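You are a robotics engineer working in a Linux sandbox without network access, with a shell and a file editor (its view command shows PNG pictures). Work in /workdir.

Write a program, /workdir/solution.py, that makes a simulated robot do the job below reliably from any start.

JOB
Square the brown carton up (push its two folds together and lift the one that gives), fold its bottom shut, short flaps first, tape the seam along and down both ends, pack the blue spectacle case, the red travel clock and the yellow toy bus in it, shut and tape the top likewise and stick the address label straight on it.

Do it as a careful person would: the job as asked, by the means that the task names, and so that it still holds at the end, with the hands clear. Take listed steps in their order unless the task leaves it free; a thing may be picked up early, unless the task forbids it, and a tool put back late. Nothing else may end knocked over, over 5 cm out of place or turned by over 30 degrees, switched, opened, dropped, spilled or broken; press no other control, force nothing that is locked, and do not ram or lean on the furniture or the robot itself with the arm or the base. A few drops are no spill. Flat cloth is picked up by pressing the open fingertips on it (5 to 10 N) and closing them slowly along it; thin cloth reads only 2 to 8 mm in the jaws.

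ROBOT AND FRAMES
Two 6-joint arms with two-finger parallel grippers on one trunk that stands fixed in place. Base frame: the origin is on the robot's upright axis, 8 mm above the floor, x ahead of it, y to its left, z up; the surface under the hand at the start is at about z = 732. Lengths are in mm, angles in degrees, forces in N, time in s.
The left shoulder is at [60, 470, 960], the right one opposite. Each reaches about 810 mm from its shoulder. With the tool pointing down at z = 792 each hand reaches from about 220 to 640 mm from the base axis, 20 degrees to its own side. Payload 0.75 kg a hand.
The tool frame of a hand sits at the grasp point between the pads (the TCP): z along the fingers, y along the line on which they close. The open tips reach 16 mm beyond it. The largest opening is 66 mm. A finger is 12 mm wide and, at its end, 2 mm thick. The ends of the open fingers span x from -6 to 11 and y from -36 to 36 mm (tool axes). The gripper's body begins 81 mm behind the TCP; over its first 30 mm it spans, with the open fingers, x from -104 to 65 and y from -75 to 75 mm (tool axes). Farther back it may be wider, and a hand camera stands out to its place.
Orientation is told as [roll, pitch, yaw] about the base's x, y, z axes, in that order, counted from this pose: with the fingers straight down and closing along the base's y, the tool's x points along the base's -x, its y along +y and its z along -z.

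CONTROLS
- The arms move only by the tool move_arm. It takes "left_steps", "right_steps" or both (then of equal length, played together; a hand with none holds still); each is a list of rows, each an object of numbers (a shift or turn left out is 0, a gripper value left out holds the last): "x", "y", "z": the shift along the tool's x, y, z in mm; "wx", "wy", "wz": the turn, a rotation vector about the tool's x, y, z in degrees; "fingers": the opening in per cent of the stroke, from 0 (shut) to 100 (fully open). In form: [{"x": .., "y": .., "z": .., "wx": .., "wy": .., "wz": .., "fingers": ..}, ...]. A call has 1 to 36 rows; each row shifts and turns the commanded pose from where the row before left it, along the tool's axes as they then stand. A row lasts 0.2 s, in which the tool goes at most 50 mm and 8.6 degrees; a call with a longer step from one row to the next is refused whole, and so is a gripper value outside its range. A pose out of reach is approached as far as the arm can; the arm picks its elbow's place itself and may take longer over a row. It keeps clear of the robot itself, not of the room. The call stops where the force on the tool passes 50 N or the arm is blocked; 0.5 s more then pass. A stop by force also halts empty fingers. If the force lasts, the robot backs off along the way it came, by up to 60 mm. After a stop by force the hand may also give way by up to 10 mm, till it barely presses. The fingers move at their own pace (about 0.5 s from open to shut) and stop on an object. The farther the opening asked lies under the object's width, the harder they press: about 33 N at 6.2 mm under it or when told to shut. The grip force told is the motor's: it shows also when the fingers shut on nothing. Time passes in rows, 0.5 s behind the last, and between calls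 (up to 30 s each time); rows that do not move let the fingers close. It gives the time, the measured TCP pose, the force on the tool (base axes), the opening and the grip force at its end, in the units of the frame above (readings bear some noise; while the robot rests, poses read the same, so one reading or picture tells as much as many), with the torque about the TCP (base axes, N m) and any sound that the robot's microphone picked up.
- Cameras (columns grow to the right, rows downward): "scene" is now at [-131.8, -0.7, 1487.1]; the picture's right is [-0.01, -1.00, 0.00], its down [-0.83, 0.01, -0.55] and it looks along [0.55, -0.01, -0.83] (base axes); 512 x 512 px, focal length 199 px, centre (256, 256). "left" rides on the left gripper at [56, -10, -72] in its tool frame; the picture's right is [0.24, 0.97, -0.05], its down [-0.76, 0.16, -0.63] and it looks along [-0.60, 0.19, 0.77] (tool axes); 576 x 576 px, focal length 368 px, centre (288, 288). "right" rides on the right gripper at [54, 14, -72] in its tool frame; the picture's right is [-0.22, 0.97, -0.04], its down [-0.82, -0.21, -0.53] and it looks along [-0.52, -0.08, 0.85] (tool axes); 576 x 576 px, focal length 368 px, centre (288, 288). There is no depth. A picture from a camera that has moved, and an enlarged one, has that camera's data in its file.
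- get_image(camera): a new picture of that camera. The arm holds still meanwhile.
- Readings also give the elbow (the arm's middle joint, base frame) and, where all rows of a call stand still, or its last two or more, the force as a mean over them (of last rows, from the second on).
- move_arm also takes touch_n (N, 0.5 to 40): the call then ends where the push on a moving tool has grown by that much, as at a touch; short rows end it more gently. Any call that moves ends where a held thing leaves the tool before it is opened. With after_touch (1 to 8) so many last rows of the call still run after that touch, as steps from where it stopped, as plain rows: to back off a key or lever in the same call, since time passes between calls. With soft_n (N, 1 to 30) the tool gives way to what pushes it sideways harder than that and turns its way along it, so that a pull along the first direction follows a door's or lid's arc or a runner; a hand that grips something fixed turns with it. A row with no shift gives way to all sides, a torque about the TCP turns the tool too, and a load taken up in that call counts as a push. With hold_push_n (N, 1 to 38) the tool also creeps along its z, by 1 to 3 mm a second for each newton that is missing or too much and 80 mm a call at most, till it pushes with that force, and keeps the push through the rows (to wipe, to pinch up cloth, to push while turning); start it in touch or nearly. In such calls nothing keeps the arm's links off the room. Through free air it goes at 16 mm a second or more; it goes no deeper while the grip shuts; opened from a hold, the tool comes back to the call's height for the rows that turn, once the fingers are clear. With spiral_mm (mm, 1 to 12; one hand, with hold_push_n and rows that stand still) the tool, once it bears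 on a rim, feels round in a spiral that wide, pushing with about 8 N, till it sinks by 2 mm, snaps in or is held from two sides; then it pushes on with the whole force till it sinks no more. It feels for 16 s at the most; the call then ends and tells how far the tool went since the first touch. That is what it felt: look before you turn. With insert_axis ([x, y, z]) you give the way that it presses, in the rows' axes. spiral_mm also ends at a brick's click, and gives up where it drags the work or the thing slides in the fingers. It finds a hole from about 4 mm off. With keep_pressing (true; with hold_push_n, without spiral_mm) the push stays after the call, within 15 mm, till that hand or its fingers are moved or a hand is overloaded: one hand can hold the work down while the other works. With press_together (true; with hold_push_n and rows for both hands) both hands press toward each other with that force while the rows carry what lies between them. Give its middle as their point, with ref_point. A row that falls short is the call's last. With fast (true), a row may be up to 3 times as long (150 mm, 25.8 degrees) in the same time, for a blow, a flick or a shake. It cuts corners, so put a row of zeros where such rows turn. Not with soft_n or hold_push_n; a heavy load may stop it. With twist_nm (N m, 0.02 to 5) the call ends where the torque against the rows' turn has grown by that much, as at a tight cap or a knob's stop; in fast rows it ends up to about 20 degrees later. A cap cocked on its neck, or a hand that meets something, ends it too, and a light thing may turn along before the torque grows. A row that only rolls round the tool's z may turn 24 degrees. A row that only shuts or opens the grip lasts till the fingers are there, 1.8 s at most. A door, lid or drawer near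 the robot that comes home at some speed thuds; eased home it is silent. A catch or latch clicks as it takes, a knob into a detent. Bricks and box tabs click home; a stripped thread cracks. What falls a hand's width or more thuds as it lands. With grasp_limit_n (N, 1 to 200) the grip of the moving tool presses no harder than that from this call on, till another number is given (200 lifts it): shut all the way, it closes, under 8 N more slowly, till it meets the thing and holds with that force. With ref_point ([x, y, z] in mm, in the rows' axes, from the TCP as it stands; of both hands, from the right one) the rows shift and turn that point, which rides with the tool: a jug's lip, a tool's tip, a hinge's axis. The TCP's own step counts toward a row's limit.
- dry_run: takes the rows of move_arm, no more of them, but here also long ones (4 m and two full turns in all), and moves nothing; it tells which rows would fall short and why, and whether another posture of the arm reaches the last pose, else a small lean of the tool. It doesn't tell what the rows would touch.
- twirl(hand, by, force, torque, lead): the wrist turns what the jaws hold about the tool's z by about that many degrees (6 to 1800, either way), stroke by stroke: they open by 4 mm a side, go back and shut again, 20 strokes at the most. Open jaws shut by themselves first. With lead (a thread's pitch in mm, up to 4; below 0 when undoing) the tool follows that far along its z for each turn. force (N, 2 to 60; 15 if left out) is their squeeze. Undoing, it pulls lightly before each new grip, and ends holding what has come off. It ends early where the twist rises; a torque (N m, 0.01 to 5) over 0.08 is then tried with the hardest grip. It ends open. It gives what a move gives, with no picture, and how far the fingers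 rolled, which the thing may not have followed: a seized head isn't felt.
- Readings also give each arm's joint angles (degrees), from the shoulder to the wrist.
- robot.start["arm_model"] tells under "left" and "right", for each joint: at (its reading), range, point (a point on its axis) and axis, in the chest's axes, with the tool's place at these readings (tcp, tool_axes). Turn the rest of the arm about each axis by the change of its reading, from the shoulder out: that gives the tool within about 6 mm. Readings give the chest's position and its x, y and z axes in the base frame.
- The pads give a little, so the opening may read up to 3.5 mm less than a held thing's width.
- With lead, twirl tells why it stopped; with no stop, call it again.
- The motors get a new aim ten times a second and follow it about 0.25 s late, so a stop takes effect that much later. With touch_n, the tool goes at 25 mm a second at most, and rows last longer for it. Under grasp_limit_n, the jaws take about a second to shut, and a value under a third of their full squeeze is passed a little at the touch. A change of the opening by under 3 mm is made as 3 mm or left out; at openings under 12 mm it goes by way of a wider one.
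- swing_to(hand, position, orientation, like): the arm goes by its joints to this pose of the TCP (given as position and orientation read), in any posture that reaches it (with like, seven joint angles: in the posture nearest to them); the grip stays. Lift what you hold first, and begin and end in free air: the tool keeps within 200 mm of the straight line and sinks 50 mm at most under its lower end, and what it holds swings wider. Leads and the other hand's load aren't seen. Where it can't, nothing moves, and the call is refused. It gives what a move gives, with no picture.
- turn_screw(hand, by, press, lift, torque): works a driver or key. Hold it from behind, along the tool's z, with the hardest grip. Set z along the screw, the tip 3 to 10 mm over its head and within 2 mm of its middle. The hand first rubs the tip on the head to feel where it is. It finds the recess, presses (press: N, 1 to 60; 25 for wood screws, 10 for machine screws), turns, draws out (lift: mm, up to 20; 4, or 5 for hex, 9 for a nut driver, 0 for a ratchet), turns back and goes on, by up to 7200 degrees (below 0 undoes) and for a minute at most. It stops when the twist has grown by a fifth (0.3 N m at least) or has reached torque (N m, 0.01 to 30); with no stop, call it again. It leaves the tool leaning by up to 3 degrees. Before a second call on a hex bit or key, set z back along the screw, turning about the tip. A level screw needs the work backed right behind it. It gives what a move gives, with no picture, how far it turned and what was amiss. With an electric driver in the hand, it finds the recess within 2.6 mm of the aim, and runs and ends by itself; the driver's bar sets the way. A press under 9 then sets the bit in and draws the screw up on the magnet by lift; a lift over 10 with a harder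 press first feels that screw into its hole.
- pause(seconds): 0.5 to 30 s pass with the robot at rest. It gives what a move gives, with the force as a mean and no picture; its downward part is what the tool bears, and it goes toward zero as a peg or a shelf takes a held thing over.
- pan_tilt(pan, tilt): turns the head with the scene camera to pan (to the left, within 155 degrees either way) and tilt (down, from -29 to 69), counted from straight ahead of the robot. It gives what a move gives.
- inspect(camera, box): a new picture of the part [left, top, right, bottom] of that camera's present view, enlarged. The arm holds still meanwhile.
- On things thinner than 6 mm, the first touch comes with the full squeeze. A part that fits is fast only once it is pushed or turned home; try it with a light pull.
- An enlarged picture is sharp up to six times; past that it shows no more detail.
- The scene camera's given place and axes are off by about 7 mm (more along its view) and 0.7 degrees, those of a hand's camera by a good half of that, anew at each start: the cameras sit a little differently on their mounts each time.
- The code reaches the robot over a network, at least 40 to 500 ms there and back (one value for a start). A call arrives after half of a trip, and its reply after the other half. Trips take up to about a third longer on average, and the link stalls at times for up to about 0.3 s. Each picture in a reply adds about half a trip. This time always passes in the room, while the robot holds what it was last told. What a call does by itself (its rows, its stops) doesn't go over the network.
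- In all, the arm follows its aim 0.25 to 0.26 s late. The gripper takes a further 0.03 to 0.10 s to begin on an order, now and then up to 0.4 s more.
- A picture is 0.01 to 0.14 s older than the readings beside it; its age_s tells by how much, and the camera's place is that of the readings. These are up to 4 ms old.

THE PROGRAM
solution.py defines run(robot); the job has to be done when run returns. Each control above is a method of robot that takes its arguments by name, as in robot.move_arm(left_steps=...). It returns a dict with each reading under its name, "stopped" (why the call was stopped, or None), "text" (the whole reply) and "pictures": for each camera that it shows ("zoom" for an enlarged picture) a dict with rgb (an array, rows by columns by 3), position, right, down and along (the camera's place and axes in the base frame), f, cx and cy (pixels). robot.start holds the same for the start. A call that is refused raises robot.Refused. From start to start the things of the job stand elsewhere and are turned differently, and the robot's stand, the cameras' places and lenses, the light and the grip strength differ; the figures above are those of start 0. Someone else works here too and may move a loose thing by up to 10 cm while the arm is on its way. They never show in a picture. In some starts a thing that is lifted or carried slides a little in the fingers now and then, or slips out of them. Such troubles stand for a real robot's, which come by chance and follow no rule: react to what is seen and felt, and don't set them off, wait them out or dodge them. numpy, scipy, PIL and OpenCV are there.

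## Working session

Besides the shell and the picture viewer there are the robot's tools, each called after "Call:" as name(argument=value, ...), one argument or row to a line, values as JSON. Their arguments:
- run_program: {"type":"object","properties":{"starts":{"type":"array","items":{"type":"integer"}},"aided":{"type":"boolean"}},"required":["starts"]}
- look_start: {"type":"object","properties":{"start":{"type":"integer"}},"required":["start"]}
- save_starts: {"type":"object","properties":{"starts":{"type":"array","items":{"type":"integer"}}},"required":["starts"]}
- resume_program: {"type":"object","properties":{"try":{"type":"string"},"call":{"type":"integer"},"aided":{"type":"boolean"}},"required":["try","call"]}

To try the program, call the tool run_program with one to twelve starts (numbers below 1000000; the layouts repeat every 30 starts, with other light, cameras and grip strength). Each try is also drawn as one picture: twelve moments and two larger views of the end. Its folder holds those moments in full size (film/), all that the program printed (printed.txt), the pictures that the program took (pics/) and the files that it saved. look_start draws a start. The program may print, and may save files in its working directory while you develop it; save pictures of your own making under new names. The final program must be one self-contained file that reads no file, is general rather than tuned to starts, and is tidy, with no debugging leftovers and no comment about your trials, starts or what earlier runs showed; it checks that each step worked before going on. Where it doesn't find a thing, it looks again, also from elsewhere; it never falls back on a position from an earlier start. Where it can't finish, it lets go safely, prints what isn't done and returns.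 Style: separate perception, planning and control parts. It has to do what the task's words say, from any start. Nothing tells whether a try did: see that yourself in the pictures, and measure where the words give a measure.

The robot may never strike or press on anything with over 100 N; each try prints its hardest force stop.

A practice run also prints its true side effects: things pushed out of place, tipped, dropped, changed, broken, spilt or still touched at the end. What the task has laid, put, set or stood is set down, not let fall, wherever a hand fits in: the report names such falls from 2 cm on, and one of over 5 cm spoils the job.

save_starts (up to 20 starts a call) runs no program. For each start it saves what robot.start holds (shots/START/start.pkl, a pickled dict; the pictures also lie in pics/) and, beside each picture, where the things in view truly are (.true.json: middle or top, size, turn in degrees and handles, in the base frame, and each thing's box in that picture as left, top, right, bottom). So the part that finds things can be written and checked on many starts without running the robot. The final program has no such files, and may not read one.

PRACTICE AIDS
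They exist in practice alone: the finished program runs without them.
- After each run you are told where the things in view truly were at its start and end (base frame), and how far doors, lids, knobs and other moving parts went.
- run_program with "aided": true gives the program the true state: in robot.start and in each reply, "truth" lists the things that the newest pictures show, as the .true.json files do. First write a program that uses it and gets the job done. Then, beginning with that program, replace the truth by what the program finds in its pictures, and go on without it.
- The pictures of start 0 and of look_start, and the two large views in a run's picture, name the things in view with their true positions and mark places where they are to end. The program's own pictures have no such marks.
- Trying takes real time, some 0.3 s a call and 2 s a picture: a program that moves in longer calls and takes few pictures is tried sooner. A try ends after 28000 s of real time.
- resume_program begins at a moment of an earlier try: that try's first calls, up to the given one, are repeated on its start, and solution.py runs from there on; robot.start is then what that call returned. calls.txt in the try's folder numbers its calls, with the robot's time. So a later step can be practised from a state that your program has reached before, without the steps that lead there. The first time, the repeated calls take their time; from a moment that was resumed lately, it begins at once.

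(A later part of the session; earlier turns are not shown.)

View /workdir/tmp/m.png

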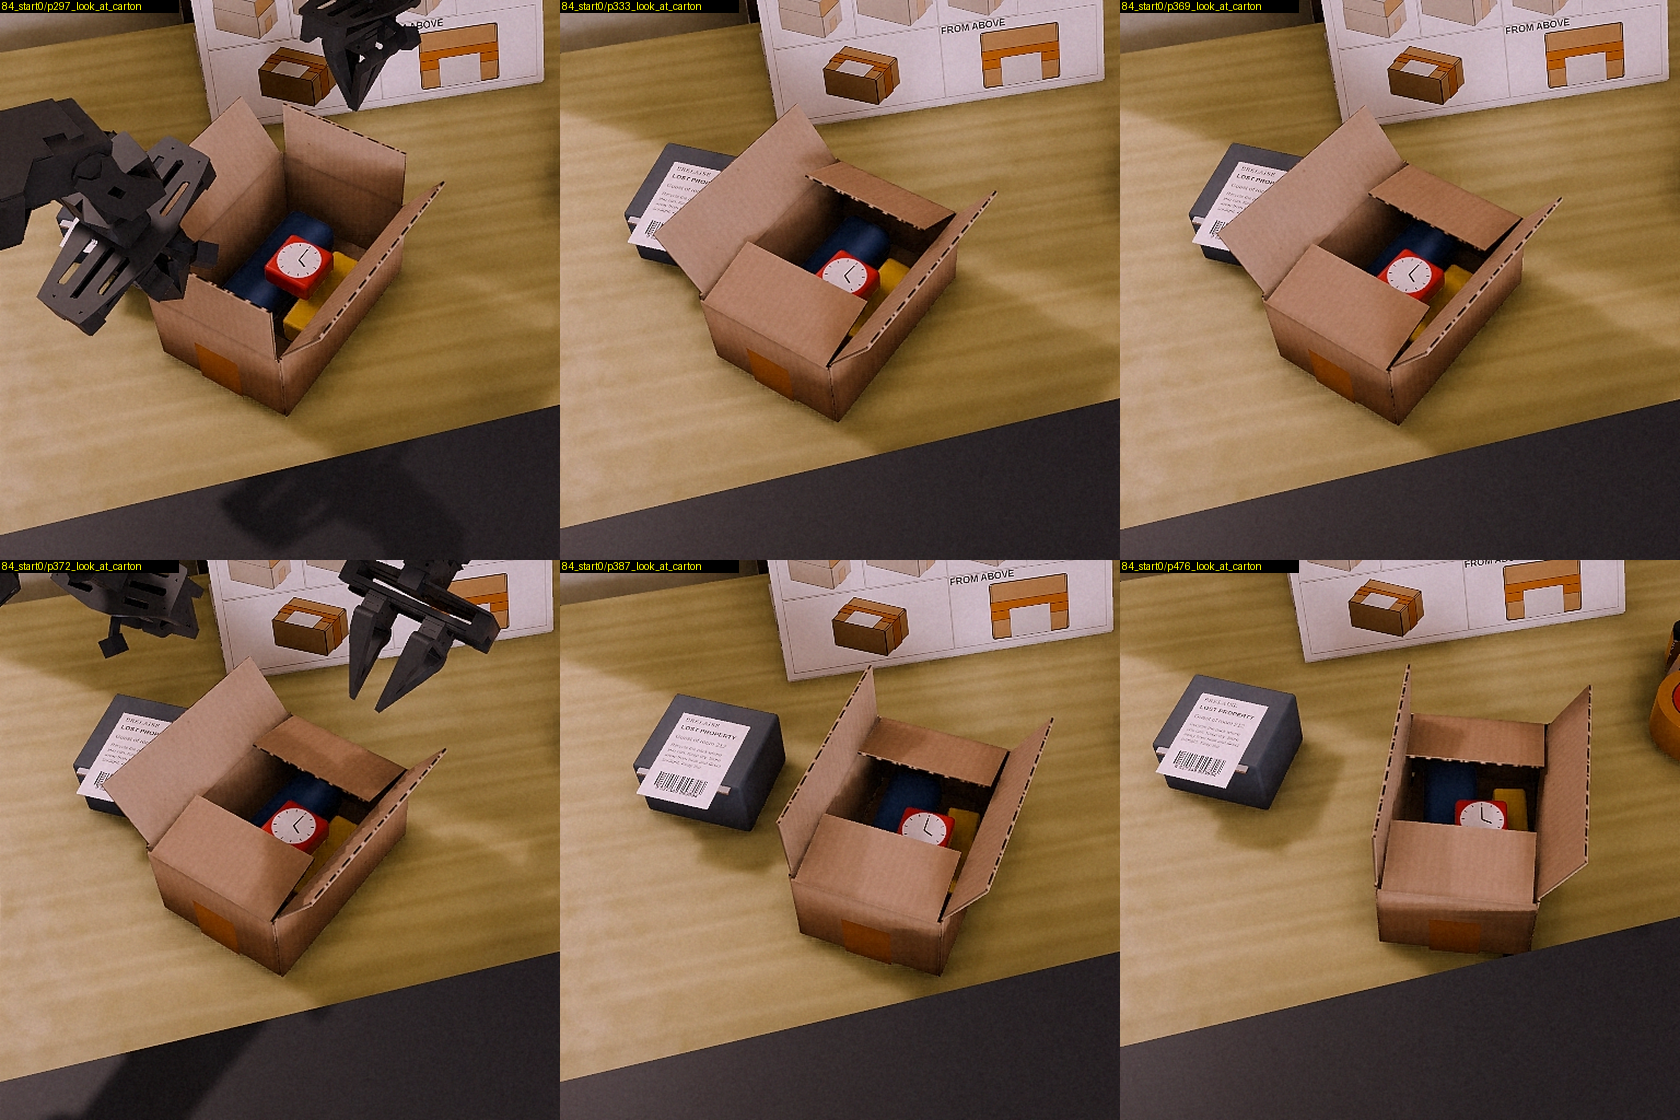

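```bash
cd /workdir && cat src/i_plan_steps.py
```

```text
# ======================================================================================
# Planning: where the hands go in each step
# ======================================================================================

PARKED = {'left': tip_pose((250, 440, 1030), tool_axes(0, 10)),
          'right': tip_pose((270, -530, 1110), tool_axes(-15, 30))}
# Fingertips (x, y, z, facing, lean, roll) of the left and the right hand as they are shown to the camera.
SHOWN = [((400, 120, 880, 120, 20, 120), (360, -180, 880, 90, 20, 130)),
         ((330, 90, 880, 180, 20, 170), (320, -370, 880, 90, 20, 140)),
         ((300, -80, 880, -90, 40, -130), (300, -480, 880, 60, 40, 130)),
         ((250, 50, 1000, -150, 60, -170), (320, -200, 1000, 120, 20, 150)),
         ((390, 140, 880, -120, 40, -150), (250, -80, 1000, 90, 60, 140)),
         ((240, 190, 1000, -90, 20, -130), (350, -90, 880, 90, 40, 130)),
         ((300, 250, 880, -90, 40, -140), (260, -130, 1000, -120, 20, -120)),
         ((300, -60, 880, -90, 40, -130), (310, -510, 880, -120, 0, -70))]


def choose_place(scene, options, slacks):
    """The first good place for the carton, and the items that have to be put aside for it.

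    slacks(place, boxes) yields what has to hold. The first option is where the carton is, for which less will do."""
    def best(places, but):
        slack = least(functools.partial(slacks, boxes=scene.boxes(but)))
        return best_of(places, lambda place: slack(place) / (0.35 if place is options[0] else 0.8))

    free = best(options, ITEMS)
    if not free:
        return free
    as_it_is = best(options, ())
    if as_it_is.slack < min(free.slack, 0.8):
        in_the_way = [thing for thing in scene.lying(ITEMS)
                      if best([free.option], set(ITEMS) - {thing.kind}).slack < min(free.slack, 1)]
        if not as_it_is or all(plan_aside(scene, thing) or not plan_item_grasp(scene, thing) for thing in in_the_way):
            return free._replace(option=(free.option, [thing.kind for thing in in_the_way]))
    return as_it_is._replace(option=(as_it_is.option, []))


def from_above(pose):
    return [pose.shifted(65 * UP), pose.shifted(30 * UP), pose]


def plan_touch(scene, side, near):
    """A pose with the shut fingers on a free spot of the table."""
    places = scene.places(near, 200, 25)
    places = places[scene.edge_distance(places) > 50]
    room = Room(side, scene.boxes() + [scene.carton.box], 0)
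    return room.choose(([tip_pose(place, tool_axes(-45 * SIDES[side], 5))]
                        for place in sorted(places, key=lambda place: norm(place[:2] - near))), 35)


def plan_peek(scene, side, spot):
    """A pose from which a hand's camera sees a spot on the table that is hidden from the head's."""
    room = Room(side, scene.boxes() + [scene.carton.box, scene.top(-60)])
    axes = (tool_axes(-SIDES[side] * facing, lean) for facing, lean in around((105, 135, 75, 45), (-10, 5, -25)))
    return room.choose(([Pose(spot - each @ IN_SIGHT, each)] for each in axes), 30)


class FoldGrip(namedtuple('FoldGrip', 'side lean roll rise', defaults=[0.0])):
    """The upper edges of the fingertips, set into one of the lying carton's two folds or a little higher."""

    def edge(self, tool):
        return tool.at((8.2 if self.roll else -1.7, 0, TIP[2]))

    def pose(self, carton, back=0.0, up=0.0):
        """The tool's pose at the fold, or back and up from it; never lower than with the fingertips on the table."""
        sign = SIDES[self.side]
        spot = carton.tube.at(-sign * (LENGTH * EX + WIDTH * carton.across) / 2) + carton.base.R @ (-sign * back, 0, up)
        spot[2] = max(spot[2], carton.base.p[2] + 10 * sin(self.lean)) + self.rise
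        axes = tool_axes(carton.base.yaw + 90 - 90 * sign, self.lean, self.roll)
        return Pose(spot - self.edge(Pose(np.zeros(3), axes)), axes)


FOLD_GRIPS = {'left': [FoldGrip('left', lean, 0) for lean in (27, 25, 30)],
              'right': [FoldGrip('right', 20, 180), FoldGrip('right', 28, 0), FoldGrip('right', 15, 180)]}
FOLD_WIDTHS = {'left': 14, 'right': 44}
BACKSTOP = FoldGrip('left', 40, 0, 6)
HALF_OPEN, PAST_SQUARE, OVERBENT = 60.0, 91.0, 135.0


def plan_opening(carton, boxes):
    """How each hand takes its fold of the lying carton."""
    shapes = [carton._replace(corner=corner) for corner in (carton.corner, 35, HALF_OPEN)]
    grips, slack = {}, 1.0
    for side, options in FOLD_GRIPS.items():
        room = Room(side, boxes, FOLD_WIDTHS[side])
        choice = best_of(options, lambda grip: room.slack([grip.pose(carton, 10), *map(grip.pose, shapes)]))
        if not choice:
            return choice
        grips[side], slack = choice.option, min(slack, choice.slack)
    return Choice(grips, min(slack, Blocks([ROBOT_PLATE]).gaps(shapes[1].outline()).min() / 20 - 0.4))


@functools.lru_cache(maxsize=None)
def sites(table):
    """Places for the standing carton within reach of both hands, the best first."""
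    near = around(either_way(75, 15), either_way(80, 20), either_way(15, 5))
    far = around(either_way(80, 20), (0, -110, 110, -140, 150, 190, 230), (0, -15, -30, -45))
    return [upright(395 + x, y - 90, table, yaw - 44) for x, y, yaw in near + far]


def plan_lift_by_flap(carton, site, boxes):
    """Poses in which the right hand nears the carton's upper or back flap, pinches it, lifts it and stands it on a site."""
    def way(turn, tilt, roll):
        def pinch(shape, tilt=0):
            hinge = shape.hinge(BACK)
            return tip_pose(hinge.at((0, -2 - tilt / 4, 26)), hinge.R @ rot_x(tilt) @ tool_axes(0, 0, roll) @ rot_y(turn))

        grasp, down = pinch(carton, tilt), pinch(carton._replace(base=site, lying=False))
        return [grasp.shifted(carton.tube.R @ (0, 0, 60)), grasp, pinch(carton, min(tilt, 10)).shifted(lift * UP),
                down.shifted(36 * UP), down]

    tilts, lift = ((25, 35), 130) if carton.lying else ((0,), 36)
    return Room('right', boxes, 50).choose(way(*values) for values in around(either_way(45, 15), tilts, (0, 180)))


def plan_bending_place(scene, carton, right, boxes):
    """The carton moved to where there is room to bend it past square and to pick it up."""
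    rooms = {side: Room(side, boxes, FOLD_WIDTHS[side]) for side in SIDES}
    site = upright(385, -125, scene.table, -42)

    def slacks(moved):
        shapes = [moved._replace(corner=corner) for corner in (HALF_OPEN, PAST_SQUARE, OVERBENT)]
        yield rooms['left'].slack([BACKSTOP.pose(moved)])
        yield scene.edge_distance(moved.middle) / 50 - 1.2
        yield rooms['left'].blocks.gaps(np.vstack([shape.outline() for shape in shapes])).min() / 12
        yield rooms['right'].slack([right.pose(shape) for shape in shapes])
        yield plan_lift_by_flap(shapes[1], site, boxes).slack

    return best_of((carton._replace(base=carton.base @ upright(x, y, 0, turn)) for x, y, turn in
                    around((0, 30, 60, 90), either_way(25, 25), either_way(12, 12))), least(slacks))


def plan_flat_place(scene):
    """Where the flat carton can be opened, as near as may be to where it lies."""
    carton, start = scene.carton, dragged_at(scene.carton)
    points = start.local(carton.outline())

    def slacks(moved, boxes):
        blocks = Blocks(boxes)
        yield Kinematics('left').margin(Kinematics('left').inverse(FOLD_GRIPS['left'][-1].pose(moved))) / 12
        yield scene.edge_distance(moved.base.at([(0, 0, 0), (LENGTH + WIDTH, 0, 0)])).min() / 40 - 1.5
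        needed = np.minimum(blocks.gaps(start.at(points)) - 3, 7)
        yield all((blocks.gaps(start.toward(dragged_at(moved), share).at(points)) >= needed - brushing).all()
                  for share, brushing in ((1, 0), (0.5, 10), (0.75, 10), (0.25, 10)))
        opening = plan_opening(moved, boxes)
        yield opening.slack - 0.1
        yield plan_bending_place(scene, moved, opening.option['right'], boxes).slack

    options = [carton._replace(base=upright(x, y, scene.table, yaw))
               for x, y, yaw in grid(range(300, 460, 20), range(-180, 130, 20), range(-110, -45, 5))]
    options.sort(key=lambda moved: np.dot(start.gap(dragged_at(moved)), (1, 3)))
    return choose_place(scene, [carton] + options, slacks)


DRAG_PUSH = 10.0


def dragged_at(carton, side='right'):
    return carton.base @ upright(30 if side == 'left' else LENGTH - 15, 0, 10 if side == 'left' else 13, 0)


def plan_drag(side, start, end, boxes):
    """Poses for a hand that comes down on something, slides it from frame to frame under its fingertips and rises."""
    radial = heading((start.p + end.p) / 2 - Kinematics(side).shoulder)
    spots = [start.p + 30 * UP, *np.linspace(start.p, end.p, 4), end.p + 25 * UP]
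    return Room(side, boxes, 0).choose([tip_pose(spot, tool_axes(radial - SIDES[side] * turn, lean, roll)) for spot in spots]
                                       for lean, turn, roll in around((20, 30, 10, 40, 50), (30, 0, -30), (0, 60, -60)))


def item_grasp(thing, lean, cant=0.0):
    """The tool's pose, in an item's frame, that takes it across its width."""
    axes = rot_x(cant) @ tool_axes(0, lean)
    height = max({CASE: 12.0, BUS: 20.0, CLOCK: 6.0}[thing.kind], 3 + 35 * abs(sin(cant)) + 5 * abs(sin(lean)))
    return tip_pose(height * UP + 9 * axes[:, 2] * (1, 1, 0), axes)


def room_for_item(scene, thing):
    return Room('left', scene.boxes(but=[thing.kind]) + [scene.carton.box, scene.top(12)])


def is_under_label(scene, thing):
    return scene.overhang.distance(thing.outline() + 60 * UP).min() < 2


def plan_item_grasp(scene, thing):
    """Any grasp, in the item's frame, with which the left hand can pick it up."""
    if is_under_label(scene, thing):
        return Choice(None, 0.0)
    room = room_for_item(scene, thing)
    grasps = (thing.pose.inverse() @ alike.pose @ item_grasp(thing, *tilt)
              for tilt in around(either_way(40, 10), either_way(10, 10)) for alike in thing.turns())
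    return best_of(grasps, lambda grasp: room.slack(from_above(thing.pose @ grasp), 6))


def resting_slacks(scene, thing, gap):
    """What has to hold for a thing to lie on the table, apart from the rest and in view."""
    blocks, points = Blocks(scene.boxes(but=[thing.key]) + [scene.carton.box]), thing.outline()
    yield scene.edge_distance(points).min() / 30 - 0.5
    yield blocks.gaps(points).min() / gap - 0.6
    yield blocks.hide(EYE, points).mean() < 0.2


def plan_aside(scene, thing):
    """A grasp for the left hand, and a free place for the item well away from the work."""
    grasp = plan_item_grasp(scene, thing)
    if not grasp:
        return grasp
    room = room_for_item(scene, thing)

    def slacks(moved):
        yield from resting_slacks(scene, moved, 25)
        yield room.slack(from_above(moved.pose @ grasp.option))
        yield max(room.slack(from_above(alike.pose @ item_grasp(thing, 25))) for alike in moved.turns())

    places = sorted(scene.places((380, 300), 200, 25), key=lambda place: norm(place[:2] - (360, 330)))
    moved = best_of((thing._replace(pose=upright(*place, thing.pose.yaw + turn))
                     for place in places for turn in either_way(75, 25)), least(slacks))
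    return moved and Choice((grasp.option, moved.option.pose), min(grasp.slack, moved.slack))


def plan_pull(scene, thing, side='left', graspable=None):
    """Where a thing that cannot be picked up is to be slid, and a hand's poses for that."""
    boxes, part = scene.boxes(but=[thing.key]) + [scene.carton.box], thing.boxes()[0]
    blocks, points = Blocks(boxes), thing.outline()
    top = part.pose @ upright(*(part.low + part.high)[:2] / 2, part.high[2], 0)
    needed = np.minimum(blocks.gaps(points) - 2, 10)

    def slacks(shift):
        yield from resting_slacks(scene, thing._replace(pose=thing.pose.shifted(shift)), 15)
        yield all((blocks.gaps(points + share * shift) >= needed).all() for share in (0.2, 0.4, 0.6, 0.8))
        yield plan_drag(side, top, top.shifted(shift), boxes).slack
        short = thing._replace(pose=thing.pose.shifted(shift - 12 * unit(shift)))
        yield graspable(short) if graspable else plan_item_grasp(scene, short).slack

    shift = best_of((rot_z(way) @ EX * far for far in (60, 100, 140, 190) for way in range(0, 360, 20)), least(slacks))
    return shift and shift._replace(option=(thing._replace(pose=thing.pose.shifted(shift.option)),
                                            plan_drag(side, top, top.shifted(shift.option), boxes).option))
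```

```bash
cd /workdir && cat src/n_hands.py; cat src/h_plan.py
```

```text
def persistent(step):
    """Make a step begin anew after a mishap, a few times over."""
    @functools.wraps(step)
    def attempts(worker, *arguments):
        for tries_left in range(11, -1, -1):
            try:
                return step(worker, *arguments)
            except Mishap as mishap:
                if not tries_left:
                    raise Trouble(str(mishap)) from None
                print(f'Once more, since {mishap}.')
                worker.back_off()
    return attempts


class Worker:
    """The skills that the steps of the job share: going about safely, and looking again."""

    HEAD = (-15, 53)

    def __init__(self, robot):
        self.rig = Rig(robot)
        self.arms = self.rig.arms
        self.scene = Scene(self.rig.calibration, self.rig.view)
        self.held, self.stood_back = {}, False

    def gap_to_other(self, side, pose, width):
        arm = self.arms[side]
        room = Room(side, self.arms[OTHER[side]].boxes(), arm.width if width is None else width, arm.load)
        return room.gaps(arm.inverse(pose)).min()

    def travel(self, side, pose, width=None):
        """Take a hand through free air to a pose."""
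        arm, scene = self.arms[side], self.scene
        if self.gap_to_other(side, pose, width) < 5 and not self.arms[OTHER[side]].push.any():
            self.park(OTHER[side])
        for _ in range(3):
            boxes = scene.boxes() + [scene.top()] + self.arms[OTHER[side]].boxes()
            boxes += [] if Carton in scene.taken else [scene.carton.box]
            path = Room(side, boxes, max(arm.width, width or 0), arm.load).route(arm.q, pose)
            arrived = self.rig.move(**{side: [Goal(step, width) for step in path]})
            self.check_hold(side)
            if arrived and (arm.sure or self.rig.swing(side, pose)):
                return
        raise Trouble(f'the {side} hand does not get to its place')

    def travel_both(self, goals):
        for side in sorted(goals, key=lambda side: -self.gap_to_other(side, *goals[side][:2])):
            self.travel(side, *goals[side][:2])

    def shift(self, shifts, width=None, **options):
        """Move hands straight by so much from where they are meant to be."""
        return self.rig.move(**options, **{side: Goal(self.arms[side].aim.shifted(shift), width)
                                           for side, shift in shifts.items()})

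    def set_down(self, side, pose, slide):
        """Lower a load till the table takes it over; it may have slid in the jaws by up to so many mm."""
        arm = self.arms[side]
        borne = np.clip(arm.shortfall[2], -3, 0) - 3
        for height in np.arange(slide, -5, -5):
            if not self.rig.move(step=6, **{side: pose.shifted(height * UP)}) or arm.shortfall[2] < borne:
                break

    def withdraw(self, side, height):
        self.rig.move(step=15, **{side: raised(side, self.arms[side].aim, height)})

    def back_off(self):
        """Raise the hands that are at the carton."""
        box = self.scene.carton.box
        for side, arm in reversed(self.arms.items()):
            lowest = arm.pose.at(arm.load.contact)
            if box.distance(lowest) < 25:
                self.rig.move(step=10, **{side: Goal()})
                self.withdraw(side, box.corners()[:, 2].max() + 40 - lowest[2])

    def park(self, *sides):
        for side in sides:
            if self.arms[side].pose.gap(PARKED[side])[0] > 20:
                self.travel(side, PARKED[side])

    def from_elsewhere(self, look, free_hands=()):
        """Repeat a look till it finds something: with the hands out of the way, then with the head turned."""
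        found = look()
        self.stood_back = not found
        if not found:
            self.park(*free_hands)
            found = look()
        if not found:
            for pan in (14, -14):
                self.rig.turn_head(self.HEAD[0] + pan, self.HEAD[1])
                found = found or look()
            self.rig.turn_head(*self.HEAD)
        return found

    def peek_for(self, side, kind):
        """Look for a thing with a hand's camera: where it was, and along the robot's own front."""
        scene = self.scene
        spots = [thing.middle for thing in scene.lying([kind])]
        for spot in spots + [vec(210, SIDES[side] * y, scene.table) for y in (350, 150, -50)]:
            plan = plan_peek(scene, side, spot)
            if plan:
                self.travel(side, plan.option[0], WIDEST)
                if scene.find_in(self.rig.hand_view(side), kind, spot, 160):
                    return scene.things[kind]
        raise Trouble(f'the {kind.name} is nowhere to be seen')

    def find(self, kind):
        side = 'right' if kind is GUN else 'left'
        self.park(side)
        thing = self.from_elsewhere(lambda: self.scene.look_for(kind), SIDES)
        return thing or self.peek_for(side, kind)

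    def find_carton(self, guess, free_hands=SIDES, **latitude):
        self.scene.carton = guess
        carton = self.from_elsewhere(lambda: self.scene.look_at_carton(guess, **latitude), free_hands)
        if not carton:
            raise Trouble('the carton is not to be seen in the shape that it should have')
        return carton

    def check_unmoved(self, seen, planned):
        """Make sure that the last look left both a thing and the hands where they were expected."""
        moved, turned = seen.gap(planned)
        if moved > 10 or turned > 8 or self.stood_back:
            raise Mishap('a thing is not where it was')

    def survey(self):
        if not self.from_elsewhere(lambda: self.scene.survey() is None):
            raise Trouble(f'the {self.scene.survey() or "table"} is nowhere to be seen')
        for kind in ITEMS:
            if kind not in self.scene.things:
                self.peek_for('left', kind)

    def drag(self, ways):
        """Slide something over the table under the shut fingers. Their push is kept even, or they would wedge."""
        def advance(share):
            moved = self.rig.move(**{side: Goal(way[1].toward(way[-2], share).shifted(rises[side] * UP), None, pushes[side])
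                                     for side, way in ways.items()})
            for side, arm in arms.items():
                excess = arm.force[2] - DRAG_PUSH
                more = vec(*0.25 * (arm.shortfall - offsets[side])[:2], 0.3 * excess)
                pushes[side] = np.clip(pushes[side] + more, -12, 12)
                rises[side] = np.clip(rises[side] + 0.1 * excess, -12, 12)
            return moved

        self.travel_both({side: Goal(way[0], 0) for side, way in ways.items()})
        self.rig.move(step=8, **{side: way[1] for side, way in ways.items()})
        arms, pushes, rises = {side: self.arms[side] for side in ways}, dict.fromkeys(ways, -4 * UP), dict.fromkeys(ways, 0.0)
        offsets = {side: arm.shortfall for side, arm in arms.items()}
        for _ in range(10):
            if not advance(0) or all(abs(arm.force[2] - DRAG_PUSH) < 3.5 for arm in arms.values()):
                break
        count = int(max(way[1].gap(way[-2])[0] for way in ways.values()) / 10) + 2
        for share in np.minimum(np.arange(1, count + 3) / count, 1):
            if not advance(share):
                break
        self.rig.move(step=10, **{side: [arm.pose.shifted(3 * UP), arm.pose.shifted(28 * UP)] for side, arm in arms.items()})

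    def grasp(self, side, what, load, width):
        """Shut the jaws on a thing of about some width."""
        self.rig.grip(**{side: 0})
        self.held[side] = what, width
        self.scene.taken.add(what)
        self.check_hold(side)
        self.arms[side].load = load

    def check_hold(self, side):
        if side in self.held:
            arm, (what, width) = self.arms[side], self.held[side]
            if not 0.7 * width - 1.5 < arm.width < 1.15 * width + 2:
                self.scene.suppose_under(what, arm.pose.at(arm.load.centre))
                self.release(side, WIDEST)
                raise Mishap(f'the {side} hand has missed or lost what it was to hold')

    def release(self, side, width):
        self.arms[side].load = NO_LOAD
        self.scene.taken.discard(self.held.pop(side)[0])
        self.rig.move(rest=1, **{side: Goal()})
        self.rig.grip(**{side: width})

    def straddle(self, side, kind, pose, width):
        """Bring the open fingers down on either side of a thing."""
        self.travel(side, from_above(pose)[0], width)
        if self.scene.is_gone(kind):
            raise Mishap(f'the {kind.name} is not where it was')
        if not self.rig.move(step=8, touch_n=15, **{side: pose}) or self.arms[side].shortfall[2] < -6:
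            self.withdraw(side, 80)
            raise Mishap(f'a finger came down on the {kind.name}')

    def pick_up(self, thing, grasp):
        """Take an item in the left hand."""
        self.scene.things[thing.kind] = thing
        pose = thing.pose @ grasp
        self.straddle('left', thing.kind, pose, WIDEST)
        self.grasp('left', thing.kind, Load.held_by(pose, [thing.box], ITEM_WEIGHT), thing.size[1])
        self.shift({'left': 50 * UP}, step=12)
        self.check_hold('left')

    def put_down(self, thing, place, grasp):
        self.travel('left', (place @ grasp).shifted(30 * UP))
        self.set_down('left', place @ grasp, 9)
        self.release('left', WIDEST)
        self.scene.things[thing.kind] = thing._replace(pose=place)
        self.withdraw('left', 60)
        self.find(thing.kind)

    def pull_nearer(self, thing):
        """Slide an item to where it can be picked up, or put aside another one that hinders this."""
        scene, plan = self.scene, plan_pull(self.scene, thing)
        if plan:
            moved, way = plan.option
            self.drag({'left': way})
            scene.things[thing.kind] = moved
            return
        for other in scene.lying(ITEMS):
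            if plan_pull(scene.imagined(without=other.kind), thing) and plan_aside(scene, other):
                return self.put_aside(other.kind)
        raise Trouble(f'the {thing.kind.name} is out of reach')

    @persistent
    def put_aside(self, kind):
        """Bring an item to a free place on the left, within easy reach."""
        thing = self.find(kind)
        plan = plan_aside(self.scene, thing)
        if not plan:
            self.pull_nearer(thing)
            raise Mishap(f'the {kind.name} had to be pulled nearer')
        grasp, place = plan.option
        self.pick_up(thing, grasp)
        self.put_down(thing, place, grasp)

    def clear_site(self, options, slacks):
        """Choose among some places for the carton, and put aside the items that are in the way there."""
        for _ in range(5):
            place, in_the_way = choose_place(self.scene, options, slacks).needed
            in_the_way += hemmed_in(self.scene, place)
            log('site', f0([*place.base.p[:2], place.base.yaw]), *[k.name.split()[1] for k in in_the_way])
            if not in_the_way:
                return place
            self.put_aside(in_the_way[0])
        raise Cramped('there is no room to work on the table')

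    def show_fingers(self):
        """Show the fingertips to the head's camera in several postures."""
        seen = dict.fromkeys(SIDES, 0)
        for pair in SHOWN:
            poses = {side: tip_pose(place[:3], tool_axes(*place[3:])) for side, place in zip(SIDES, pair)}
            poses = {side: pose for side, pose in poses.items()
                     if Room(side, self.scene.boxes()).gaps(self.arms[side].inverse(pose)).min() > 25}
            if len(poses) < 2 or min(seen.values()) >= 5:
                continue
            self.travel_both({side: Goal(pose, WIDEST) for side, pose in poses.items()})
            left, right = (arm.tip for arm in self.arms.values())
            picture = self.rig.raw_view((left + right) / 2, norm(left - right) / 2 + 100)
            for side, arm in self.arms.items():
                seen[side] += self.rig.calibration.see_fingers(picture, side, arm.q_read, arm.width)
        if min(seen.values()) < 2:
            raise Trouble('the fingertips are not to be seen')
        self.rig.calibration.solve()

    def touch_table(self, side, near):
        arm, plan = self.arms[side], plan_touch(self.scene, side, near)
        if not plan:
            return
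        pose, first = plan.option[0], 8 if self.rig.calibration.touches else 28
        self.travel(side, pose.shifted(75 * UP), 0)
        if self.rig.move(step=5, touch_n=15, **{side: pose.shifted(first * UP)}):
            for height in range(first - 4, -60, -4):
                before = arm.tip[2]
                self.rig.move(**{side: pose.shifted(height * UP)})
                if before - arm.tip[2] < 1.5 and arm.shortfall[2] < -3.5:
                    self.rig.calibration.touch(side, arm.q_read)
                    break
        self.rig.move(**{side: pose.shifted(75 * UP)})

    def get_ready(self):
        """Find the things, and bring camera, arms and table into one frame."""
        for side in SIDES:
            self.rig.swing(side, PARKED[side])
        self.rig.turn_head(*self.HEAD)
        self.survey()
        self.show_fingers()
        for side, places in (('right', ((380, -40), (330, -480))), ('left', ((330, 260), (340, 0)))):
            for near in places:
                self.touch_table(side, near)
            self.park(side)
        if not self.rig.calibration.touches:
            raise Trouble('the table is not to be felt')
        self.survey()


# ======================================================================================
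# Planning: room for an arm
# ======================================================================================

def around(*ranges):
    """All combinations of some values, each range given with its best value first; the best come first."""
    ranks = grid(*[np.arange(len(values)) for values in ranges])
    order = np.argsort(((ranks / np.maximum(ranks.max(0), 2)) ** 2).sum(1), kind='stable')
    return [tuple(values[k] for values, k in zip(ranges, rank)) for rank in ranks[order]]


def either_way(reach, step):
    return sorted(steps(reach, step), key=abs)


class Choice(namedtuple('Choice', 'option slack')):
    """An option with its slack: 1 or more is ample, at 0 or less it will not do and the choice is false."""

    def __bool__(self):
        return bool(self.slack > 0)

    @property
    def needed(self):
        """The option, where the job cannot go on without one."""
        if not self:
            raise Cramped('there is no room for the hands')
        return self.option


def best_of(options, slack):
    """The first option with ample slack. The more fair ones have been seen, the less will do."""
    best, fair = Choice(None, 0.0), 0
    for option in options:
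        choice = Choice(option, slack(option))
        best = max(best, choice, key=lambda each: each.slack)
        if best.slack * (1 + fair / 4) >= 1:
            break
        fair += bool(choice)
    return best


def least(slacks):
    """Make one slack of those that a generator yields, ending at the first that will not do."""
    def slack(option):
        lowest = 1.0
        for value in slacks(option):
            lowest = min(lowest, float(value))
            if lowest <= 0:
                break
        return lowest
    return slack


class Room:
    """What one arm, with its hand and its load, has to keep clear of."""

    def __init__(self, side, boxes, width=WIDEST, load=NO_LOAD):
        self.arm, self.blocks = Kinematics(side), Blocks(boxes)
        self.hand = np.vstack([hand_points(round(width))] + [edge_points(box.corners(), 35) for box in load.boxes])

    def gaps(self, q):
        tool, joints, _ = self.arm.chain(q)
        ends = link_box(joints[2], joints[3], 32).corners()
        forearm = np.linspace(ends[::2], ends[1::2], 8).reshape(-1, 3)
        return self.blocks.gaps(np.vstack([tool.at(self.hand), forearm]))

    def slack(self, way, gap=12.0):
        """1 or more where a way is well within reach and clear by the gap, 0 or less where it is not at all."""
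        angles = [self.arm.inverse(goal.pose) for goal in as_goals(way)]
        slack = min(map(self.arm.margin, angles)) / 12
        if slack <= 0 or np.abs(np.diff(angles, axis=0)).max(initial=0) > 170:
            return 0.0
        return min(slack, min(self.gaps(q).min() for q in angles) / gap)

    def choose(self, options, gap=12.0):
        """The best of some ways."""
        return best_of(options, lambda way: self.slack(way, gap))

    def _raised(self, q, shift):
        raised = self.arm.inverse(self.arm.forward(q).shifted(shift), q)
        raised[2] = max(raised[2], CRANK + 20)
        return raised if self.arm.margin(raised) > 0 and np.abs(raised - q).max() < 60 else vec(*raised[:3], *q[3:])

    def _detours(self, start, goal):
        yield []
        for lift in (50, 100, 170, 250):
            first, last = self._raised(start, lift * UP), self._raised(goal, lift * UP)
            yield from ([last], [first], [first, last])
        chance = np.random.default_rng(0)
        for _ in range(150):
            first, middle, last = (self._raised(q, chance.uniform((-spread, -spread, 0), (spread, spread, 2 * spread)))
                                   for q, spread in ((start, 60), ((start + goal) / 2, 170), (goal, 60)))
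            yield [first, middle, last]

    def _spaced(self, corners):
        path = []
        for a, b in zip(corners, corners[1:]):
            poses = [self.arm.forward(q) for q in np.linspace(a, b, 5)]
            rows = max(np.max(np.divide(p.gap(n), (32, 6.4))) for p, n in zip(poses, poses[1:])) * 4
            path += list(np.linspace(a, b, int(max(rows, np.abs(b - a).max() / 12)) + 2)[1:])
        return path

    def route(self, start, pose):
        """Poses that lead from some joint angles to a pose, giving all things a berth."""
        goal = self.arm.inverse(pose)
        ends = [(self.arm.forward(q).p, self.gaps(q)) for q in (start, goal)]

        def is_clear(q, slope, berth):
            here = self.arm.forward(q).p
            needed = np.min([gaps - 5 + slope * norm(here - end) for end, gaps in ends], 0)
            return (self.gaps(q) >= np.minimum(needed, berth)).all()

        for care in ((0.25, 30), (0, 30), (0, 14), (0, 3)):
            for detour in self._detours(start, goal):
                path = self._spaced([start, *detour, goal])
                if all(is_clear(q, *care) for q in path):
                    return [self.arm.forward(q) for q in path]
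        raise Trouble(f'there is no free way for the {self.arm.side} hand')


def raised(side, pose, height):
    """A pose with the fingertips straight above another's, and the hand leaning as far as its reach asks."""
    arm, tip = Kinematics(side), pose.at(TIP) + height * UP
    outward = rot_z(heading(tip - arm.shoulder))
    poses = [tip_pose(tip, outward @ rot_y(-lean) @ outward.T @ pose.R) for lean in range(0, 25, 3)]
    return best_of(poses, lambda each: arm.margin(arm.inverse(each)) / 6).option or poses[0]


def choose_ways(ways, boxes, width=WIDEST):
    """For each hand the best of the ways that ways(side) yields."""
    chosen, slack = {}, 1.0
    for side in SIDES:
        choice = Room(side, boxes, width).choose(ways(side))
        if not choice:
            return choice
        chosen[side], slack = choice.option, min(slack, choice.slack)
    return Choice(chosen, slack)
```

```bash
cd /workdir && sed -n 30,137p src/f_carton.py; cat dev/sub.py; cat dev/cp.py; sed -n 1,60p src/a_geom.py | grep -n "def \|class " ; grep -n "def \|^class " src/a_geom.py src/b_robot.py src/g_scene.py src/m_control.py
```

```text
        return vec(cos(self.corner), sin(self.corner), 0)

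    @property
    def tube(self):
        """The frame in the middle of the walls: y toward the back wall, z toward the free end."""
        if self.lying:
            fold = self.base @ Pose(BOARD * UP, rot_x(90))
            return Pose(fold.at(LENGTH / 2 * EX + WIDTH / 2 * self.across), fold.R)
        return self.base.shifted((DEPTH / 2 + (BOARD if self.under else FLAP)) * UP)

    @property
    def rim(self):
        """The frame between the hinges of the long flaps at the free end."""
        return self.tube @ upright(0, 0, DEPTH / 2, 0)

    def wall(self, k):
        """The frame in the middle of a wall's inner face: y inward, z toward the free end."""
        is_long = k in (FRONT, BACK)
        wall = upright(*(-WIDTH / 2 * self.across), 0) if is_long else upright(LENGTH / 2, 0, 0, self.corner)
        return self.tube @ upright(0, 0, 0, 180 * (k in (BACK, LEFT))) @ wall

    def hinge(self, k):
        return self.wall(k) @ upright(0, 0, HALF_WALLS[k][2], 0)

    def panels(self):
        """For each wall: itself, its free flap and its other flap."""
        panels = []
        for k, (angle, half) in enumerate(zip(self.flaps, HALF_WALLS)):
            wall, side = self.wall(k), half[0] - 3
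            panels += [Box(wall, -half - BOARD * EY, half),
                       Box(wall @ Pose(half * UP, rot_x(-angle)), vec(-side, -BOARD, 0), vec(side, 0, FLAP)),
                       Box(wall @ Pose(-half * UP, rot_x(self.under)), vec(-side, -BOARD, -FLAP), vec(side, 0, 0))]
        return panels

    def solids(self):
        return [panel.corners() for panel in self.panels()]

    @property
    def box(self):
        corners = self.base.local(np.vstack(self.solids()))
        return Box(self.base, corners.min(0), corners.max(0))

    @property
    def middle(self):
        return self.tube.p

    def outline(self):
        """Points along the edges of the board."""
        return self.base.at(carton_outline(self.lying, round(self.corner), tuple(np.round(self.flaps)), self.under))

    @property
    def shut(self):
        return self.flaps.min() > 85

    def lines(self, picture, spacing=14):
        """The edges that the camera can see: of the board or, on a shut carton, of its outline and the tape."""
        panels = self.panels()
        if self.shut:
            tape = self.rim.at(box_corners((-END, -TAPE_WIDTH / 2, BOARD), (END, TAPE_WIDTH / 2, BOARD)))
            return Lines.joined([silhouettes(picture, [solid], spacing) for solid in (tape, np.vstack(self.solids()))])
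        sides, top, bottom = [(0, 1), (2, 3), (4, 5), (6, 7)], [(1, 5), (3, 7)], [(0, 4), (2, 6)]
        pairs = itertools.cycle((sides[:3] + top + bottom, sides + top, sides + bottom))
        ends = np.vstack([panel.corners()[np.array(pair)] for panel, pair in zip(panels, pairs)])
        lines = Lines.between(ends[:, 0], ends[:, 1], spacing)
        return lines.where(~Blocks(panels).hide(picture.camera.p, lines.points))

    def tumbled(self):
        """The ways in which the empty carton may come to rest."""
        foot, under = upright(*self.middle[:2], self.base.p[2], self.base.yaw), 90.0 if self.shut else self.under
        standing = Carton(foot, False, self.corner, np.zeros(4), under)
        lying = [standing._replace(base=foot @ upright(0, 0, 0, turn) @ upright(-LENGTH / 2, 0, 0, 0), lying=True)
                 for turn in (0, 180)]
        return [standing, *lying, Carton.standing(foot, 0.0, under)] if under else [standing, lying[0]]

    def changed(self, values):
        """The carton shifted in x and y, turned, sheared and with its flaps bent by so much."""
        base = Pose(self.base.p + (*values[:2], 0), rot_z(values[2]) @ self.base.R)
        return self._replace(base=base, corner=max(self.corner + values[3], FLAT), flaps=self.flaps + values[4:])


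@functools.lru_cache(maxsize=None)
def carton_outline(*shape):
    points = np.vstack([edge_points(solid, 40) for solid in Carton(upright(0, 0, 0, 0), *shape).solids()])
    return points[np.unique(np.round(points / 12), axis=0, return_index=True)[1]]


def match_carton(edges, guess, reach, turn, shear, bend):
    """The carton that best matches a picture, within so much of a guess."""
    def judge(values, level):
        lines = guess.changed(values).lines(edges.picture)
        return edges.total(lines.counted_once(edges.picture) if bend or guess.lying else lines, level)

    shifts, found = area(np.zeros(3), reach, reach, 7), []
    shears = [change for change in steps(shear, 5) if FLAT - 5 < guess.corner + change < 105]
    for yaw, corner in grid(steps(turn, 4), shears):
        lines = guess.changed(vec(0, 0, yaw, corner, 0, 0, 0, 0)).lines(edges.picture, 28)
        scores = edges.total(lines.counted_once(edges.picture) if guess.lying else lines, 0, shifts)
        found += [(scores[k], *shifts[k, :2], yaw, corner) for k in np.argsort(-scores)[:3]]
    fits = []
    for start in distinct(found, reach / 10, 3 if bend else 6):
        values = vec(*start, 0, 0, 0, 0)
        for move, angle in zip(np.eye(8)[4:], guess.flaps):
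            bends = [change for change in steps(bend, 4) if not change or -50 < angle + change < 104]
            values = max(values + np.outer(bends, move), key=lambda trial: judge(trial, 0))
        fits.append(climb(judge, values, (4, 4, 2, 3 * (shear > 0), *[4 * (bend > 0)] * 4)))
    return guess.changed(max(fits, key=lambda fit: fit[1])[0])


def sub(f,a,b,n=1):
    import glob
    f=glob.glob('/workdir/src/'+f+'*')[0]; s=open(f).read(); assert s.count(a)>=1 and (n==0 or s.count(a)==n),(f,s.count(a),a); open(f,'w').write(s.replace(a,b))
def between(f,a,b,new):
    import glob
    f=glob.glob('/workdir/src/'+f+'*')[0]; s=open(f).read(); i=s.index(a); j=s.index(b,i+1) if b else len(s); open(f,'w').write(s[:i]+new+s[j:])
import sys; sys.path.insert(0,'/workdir/dev')
import lib
from lib import *
class _U(pickle.Unpickler):
    def persistent_load(s,k): return None if k=='robot' else getattr(lib,k)
def load_job(run,name):
    n,d=_U(open(glob.glob(f'/workdir/runs/{run}/cp_{name}.pkl')[0],'rb')).load(); j=Job.__new__(Job); j.__dict__.update(d); return j
25:def cos(angle):
29:def sin(angle):
33:def vec(*values):
37:def norm(v):
41:def unit(v):
45:def heading(v):
49:def wrap(angle, period=360.0):
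53:def rot_x(angle):
58:def rot_y(angle):
src/a_geom.py:25:def cos(angle):
src/a_geom.py:29:def sin(angle):
src/a_geom.py:33:def vec(*values):
src/a_geom.py:37:def norm(v):
src/a_geom.py:41:def unit(v):
src/a_geom.py:45:def heading(v):
src/a_geom.py:49:def wrap(angle, period=360.0):
src/a_geom.py:53:def rot_x(angle):
src/a_geom.py:58:def rot_y(angle):
src/a_geom.py:63:def rot_z(angle):
src/a_geom.py:68:def from_rotvec(v):
src/a_geom.py:72:def to_rotvec(axes):
src/a_geom.py:76:class Pose(namedtuple('Pose', 'p R')):
src/a_geom.py:79:    def at(self, local):
src/a_geom.py:82:    def local(self, points):
src/a_geom.py:85:    def __matmul__(self, other):
src/a_geom.py:88:    def inverse(self):
src/a_geom.py:91:    def shifted(self, shift):
src/a_geom.py:94:    def toward(self, other, share):
src/a_geom.py:98:    def gap(self, other):
src/a_geom.py:103:    def yaw(self):
src/a_geom.py:107:def upright(x, y, z, yaw):
src/a_geom.py:111:def box_corners(low, high):
src/a_geom.py:115:class Box(namedtuple('Box', 'pose low high')):
src/a_geom.py:118:    def corners(self):
src/a_geom.py:121:    def distance(self, points):
src/a_geom.py:128:class Blocks:
src/a_geom.py:131:    def __init__(self, boxes):
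src/a_geom.py:136:    def gaps(self, points):
src/a_geom.py:141:    def hide(self, eye, points):
src/a_geom.py:149:def standing_box(pose, length, width, height):
src/a_geom.py:153:class Trouble(Exception):
src/a_geom.py:157:class Cramped(Trouble):
src/a_geom.py:161:class Mishap(Trouble):
src/b_robot.py:26:def tool_axes(facing, lean, roll=0.0):
src/b_robot.py:33:def tip_pose(tip, axes):
src/b_robot.py:38:def finger_hull(width, side, length):
src/b_robot.py:48:def hand_solids(tool, width):
src/b_robot.py:55:def hand_boxes(tool):
src/b_robot.py:60:def edge_points(corners, spacing=22):
src/b_robot.py:73:def hand_points(width):
src/b_robot.py:78:def link_box(start, end, radius):
src/b_robot.py:84:class Load(namedtuple('Load', 'boxes weight centre contact')):
src/b_robot.py:88:    def held_by(cls, tool, boxes, weight, contact=None):
src/b_robot.py:92:    def placed(self, tool):
src/b_robot.py:100:class Goal(namedtuple('Goal', 'pose width push', defaults=(None, None, NO_PUSH))):
src/b_robot.py:103:    def toward(self, other, share):
src/b_robot.py:108:def as_goals(way):
src/b_robot.py:112:class Kinematics:
src/b_robot.py:115:    def __init__(self, side):
src/b_robot.py:120:    def chain(self, q):
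src/b_robot.py:132:    def forward(self, q):
src/b_robot.py:135:    def links(self, q):
src/b_robot.py:140:    def inverse(self, pose, near=None):
src/b_robot.py:157:    def margin(q):
src/b_robot.py:162:    def lead(self, q, moving, push, load):
src/b_robot.py:168:        def torque(point, force):
src/g_scene.py:10:def tape_contrast(picture, carton, xs, zs):
src/g_scene.py:17:def shows_tape(picture, carton, part):
src/g_scene.py:23:class Scene:
src/g_scene.py:26:    def __init__(self, calibration, view):
src/g_scene.py:32:    def table(self):
src/g_scene.py:36:    def feeder(self):
src/g_scene.py:40:    def overhang(self):
src/g_scene.py:44:    def solids(self, kind):
src/g_scene.py:47:    def edge_distance(self, points):
src/g_scene.py:51:    def places(self, middle, reach, step):
src/g_scene.py:55:    def fixtures(self):
src/g_scene.py:61:    def boxes(self, but=()):
src/g_scene.py:65:    def imagined(self, carton=None, without=None):
src/g_scene.py:71:    def lying(self, kinds):
src/g_scene.py:75:    def top(self, lowered=0.0):
src/g_scene.py:78:    def survey(self):
src/g_scene.py:80:        def find(finder, kind, places):
src/g_scene.py:101:    def _masked(self, finder, sought):
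src/g_scene.py:108:    def is_gone(self, kind):
src/g_scene.py:116:    def find_in(self, picture, kind, near, reach):
src/g_scene.py:129:    def suppose_under(self, kind, point):
src/g_scene.py:135:    def look_for(self, kind):
src/g_scene.py:137:        def look(reach):
src/g_scene.py:146:    def look_at_gun(self, guess):
src/g_scene.py:148:        def build(v):
src/g_scene.py:152:        def judge(v, level):
src/g_scene.py:163:    def _paper(self, picture, near):
src/g_scene.py:168:    def look_at_carton(self, guess, shear=10, bend=0, shapes=()):
src/g_scene.py:189:    def seam_is_taped(self):
src/g_scene.py:194:    def is_packed(self, kind):
src/g_scene.py:205:    def look_at_label(self, guess):
src/m_control.py:5:class Arm(Kinematics):
src/m_control.py:8:    def __init__(self, side, calibration, reply):
src/m_control.py:15:    def read(self, reply):
src/m_control.py:22:    def forget_command(self):
src/m_control.py:28:    def zeros(self):
src/m_control.py:32:    def q(self):
src/m_control.py:36:    def pose(self):
src/m_control.py:40:    def tip(self):
src/m_control.py:44:    def aim(self):
src/m_control.py:48:    def shortfall(self):
src/m_control.py:52:    def solids(self):
src/m_control.py:55:    def boxes(self):
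src/m_control.py:58:    def command_for(self, pose, push, moving):
src/m_control.py:62:    def next_row(self, pose, width, push):
src/m_control.py:76:class Rig:
src/m_control.py:79:    def __init__(self, robot):
src/m_control.py:86:    def _take(self, reply):
src/m_control.py:92:    def _rows(self, goals, step, turn):
src/m_control.py:108:    def move(self, step=36.0, turn=7.0, rest=0, **orders):
src/m_control.py:125:    def grip(self, **widths):
src/m_control.py:129:    def swing(self, side, pose):
src/m_control.py:146:    def turn_head(self, pan, tilt):
src/m_control.py:151:    def raw_view(self, point, reach):
src/m_control.py:159:    def view(self, point, reach):
src/m_control.py:166:    def hand_view(self, side):
```

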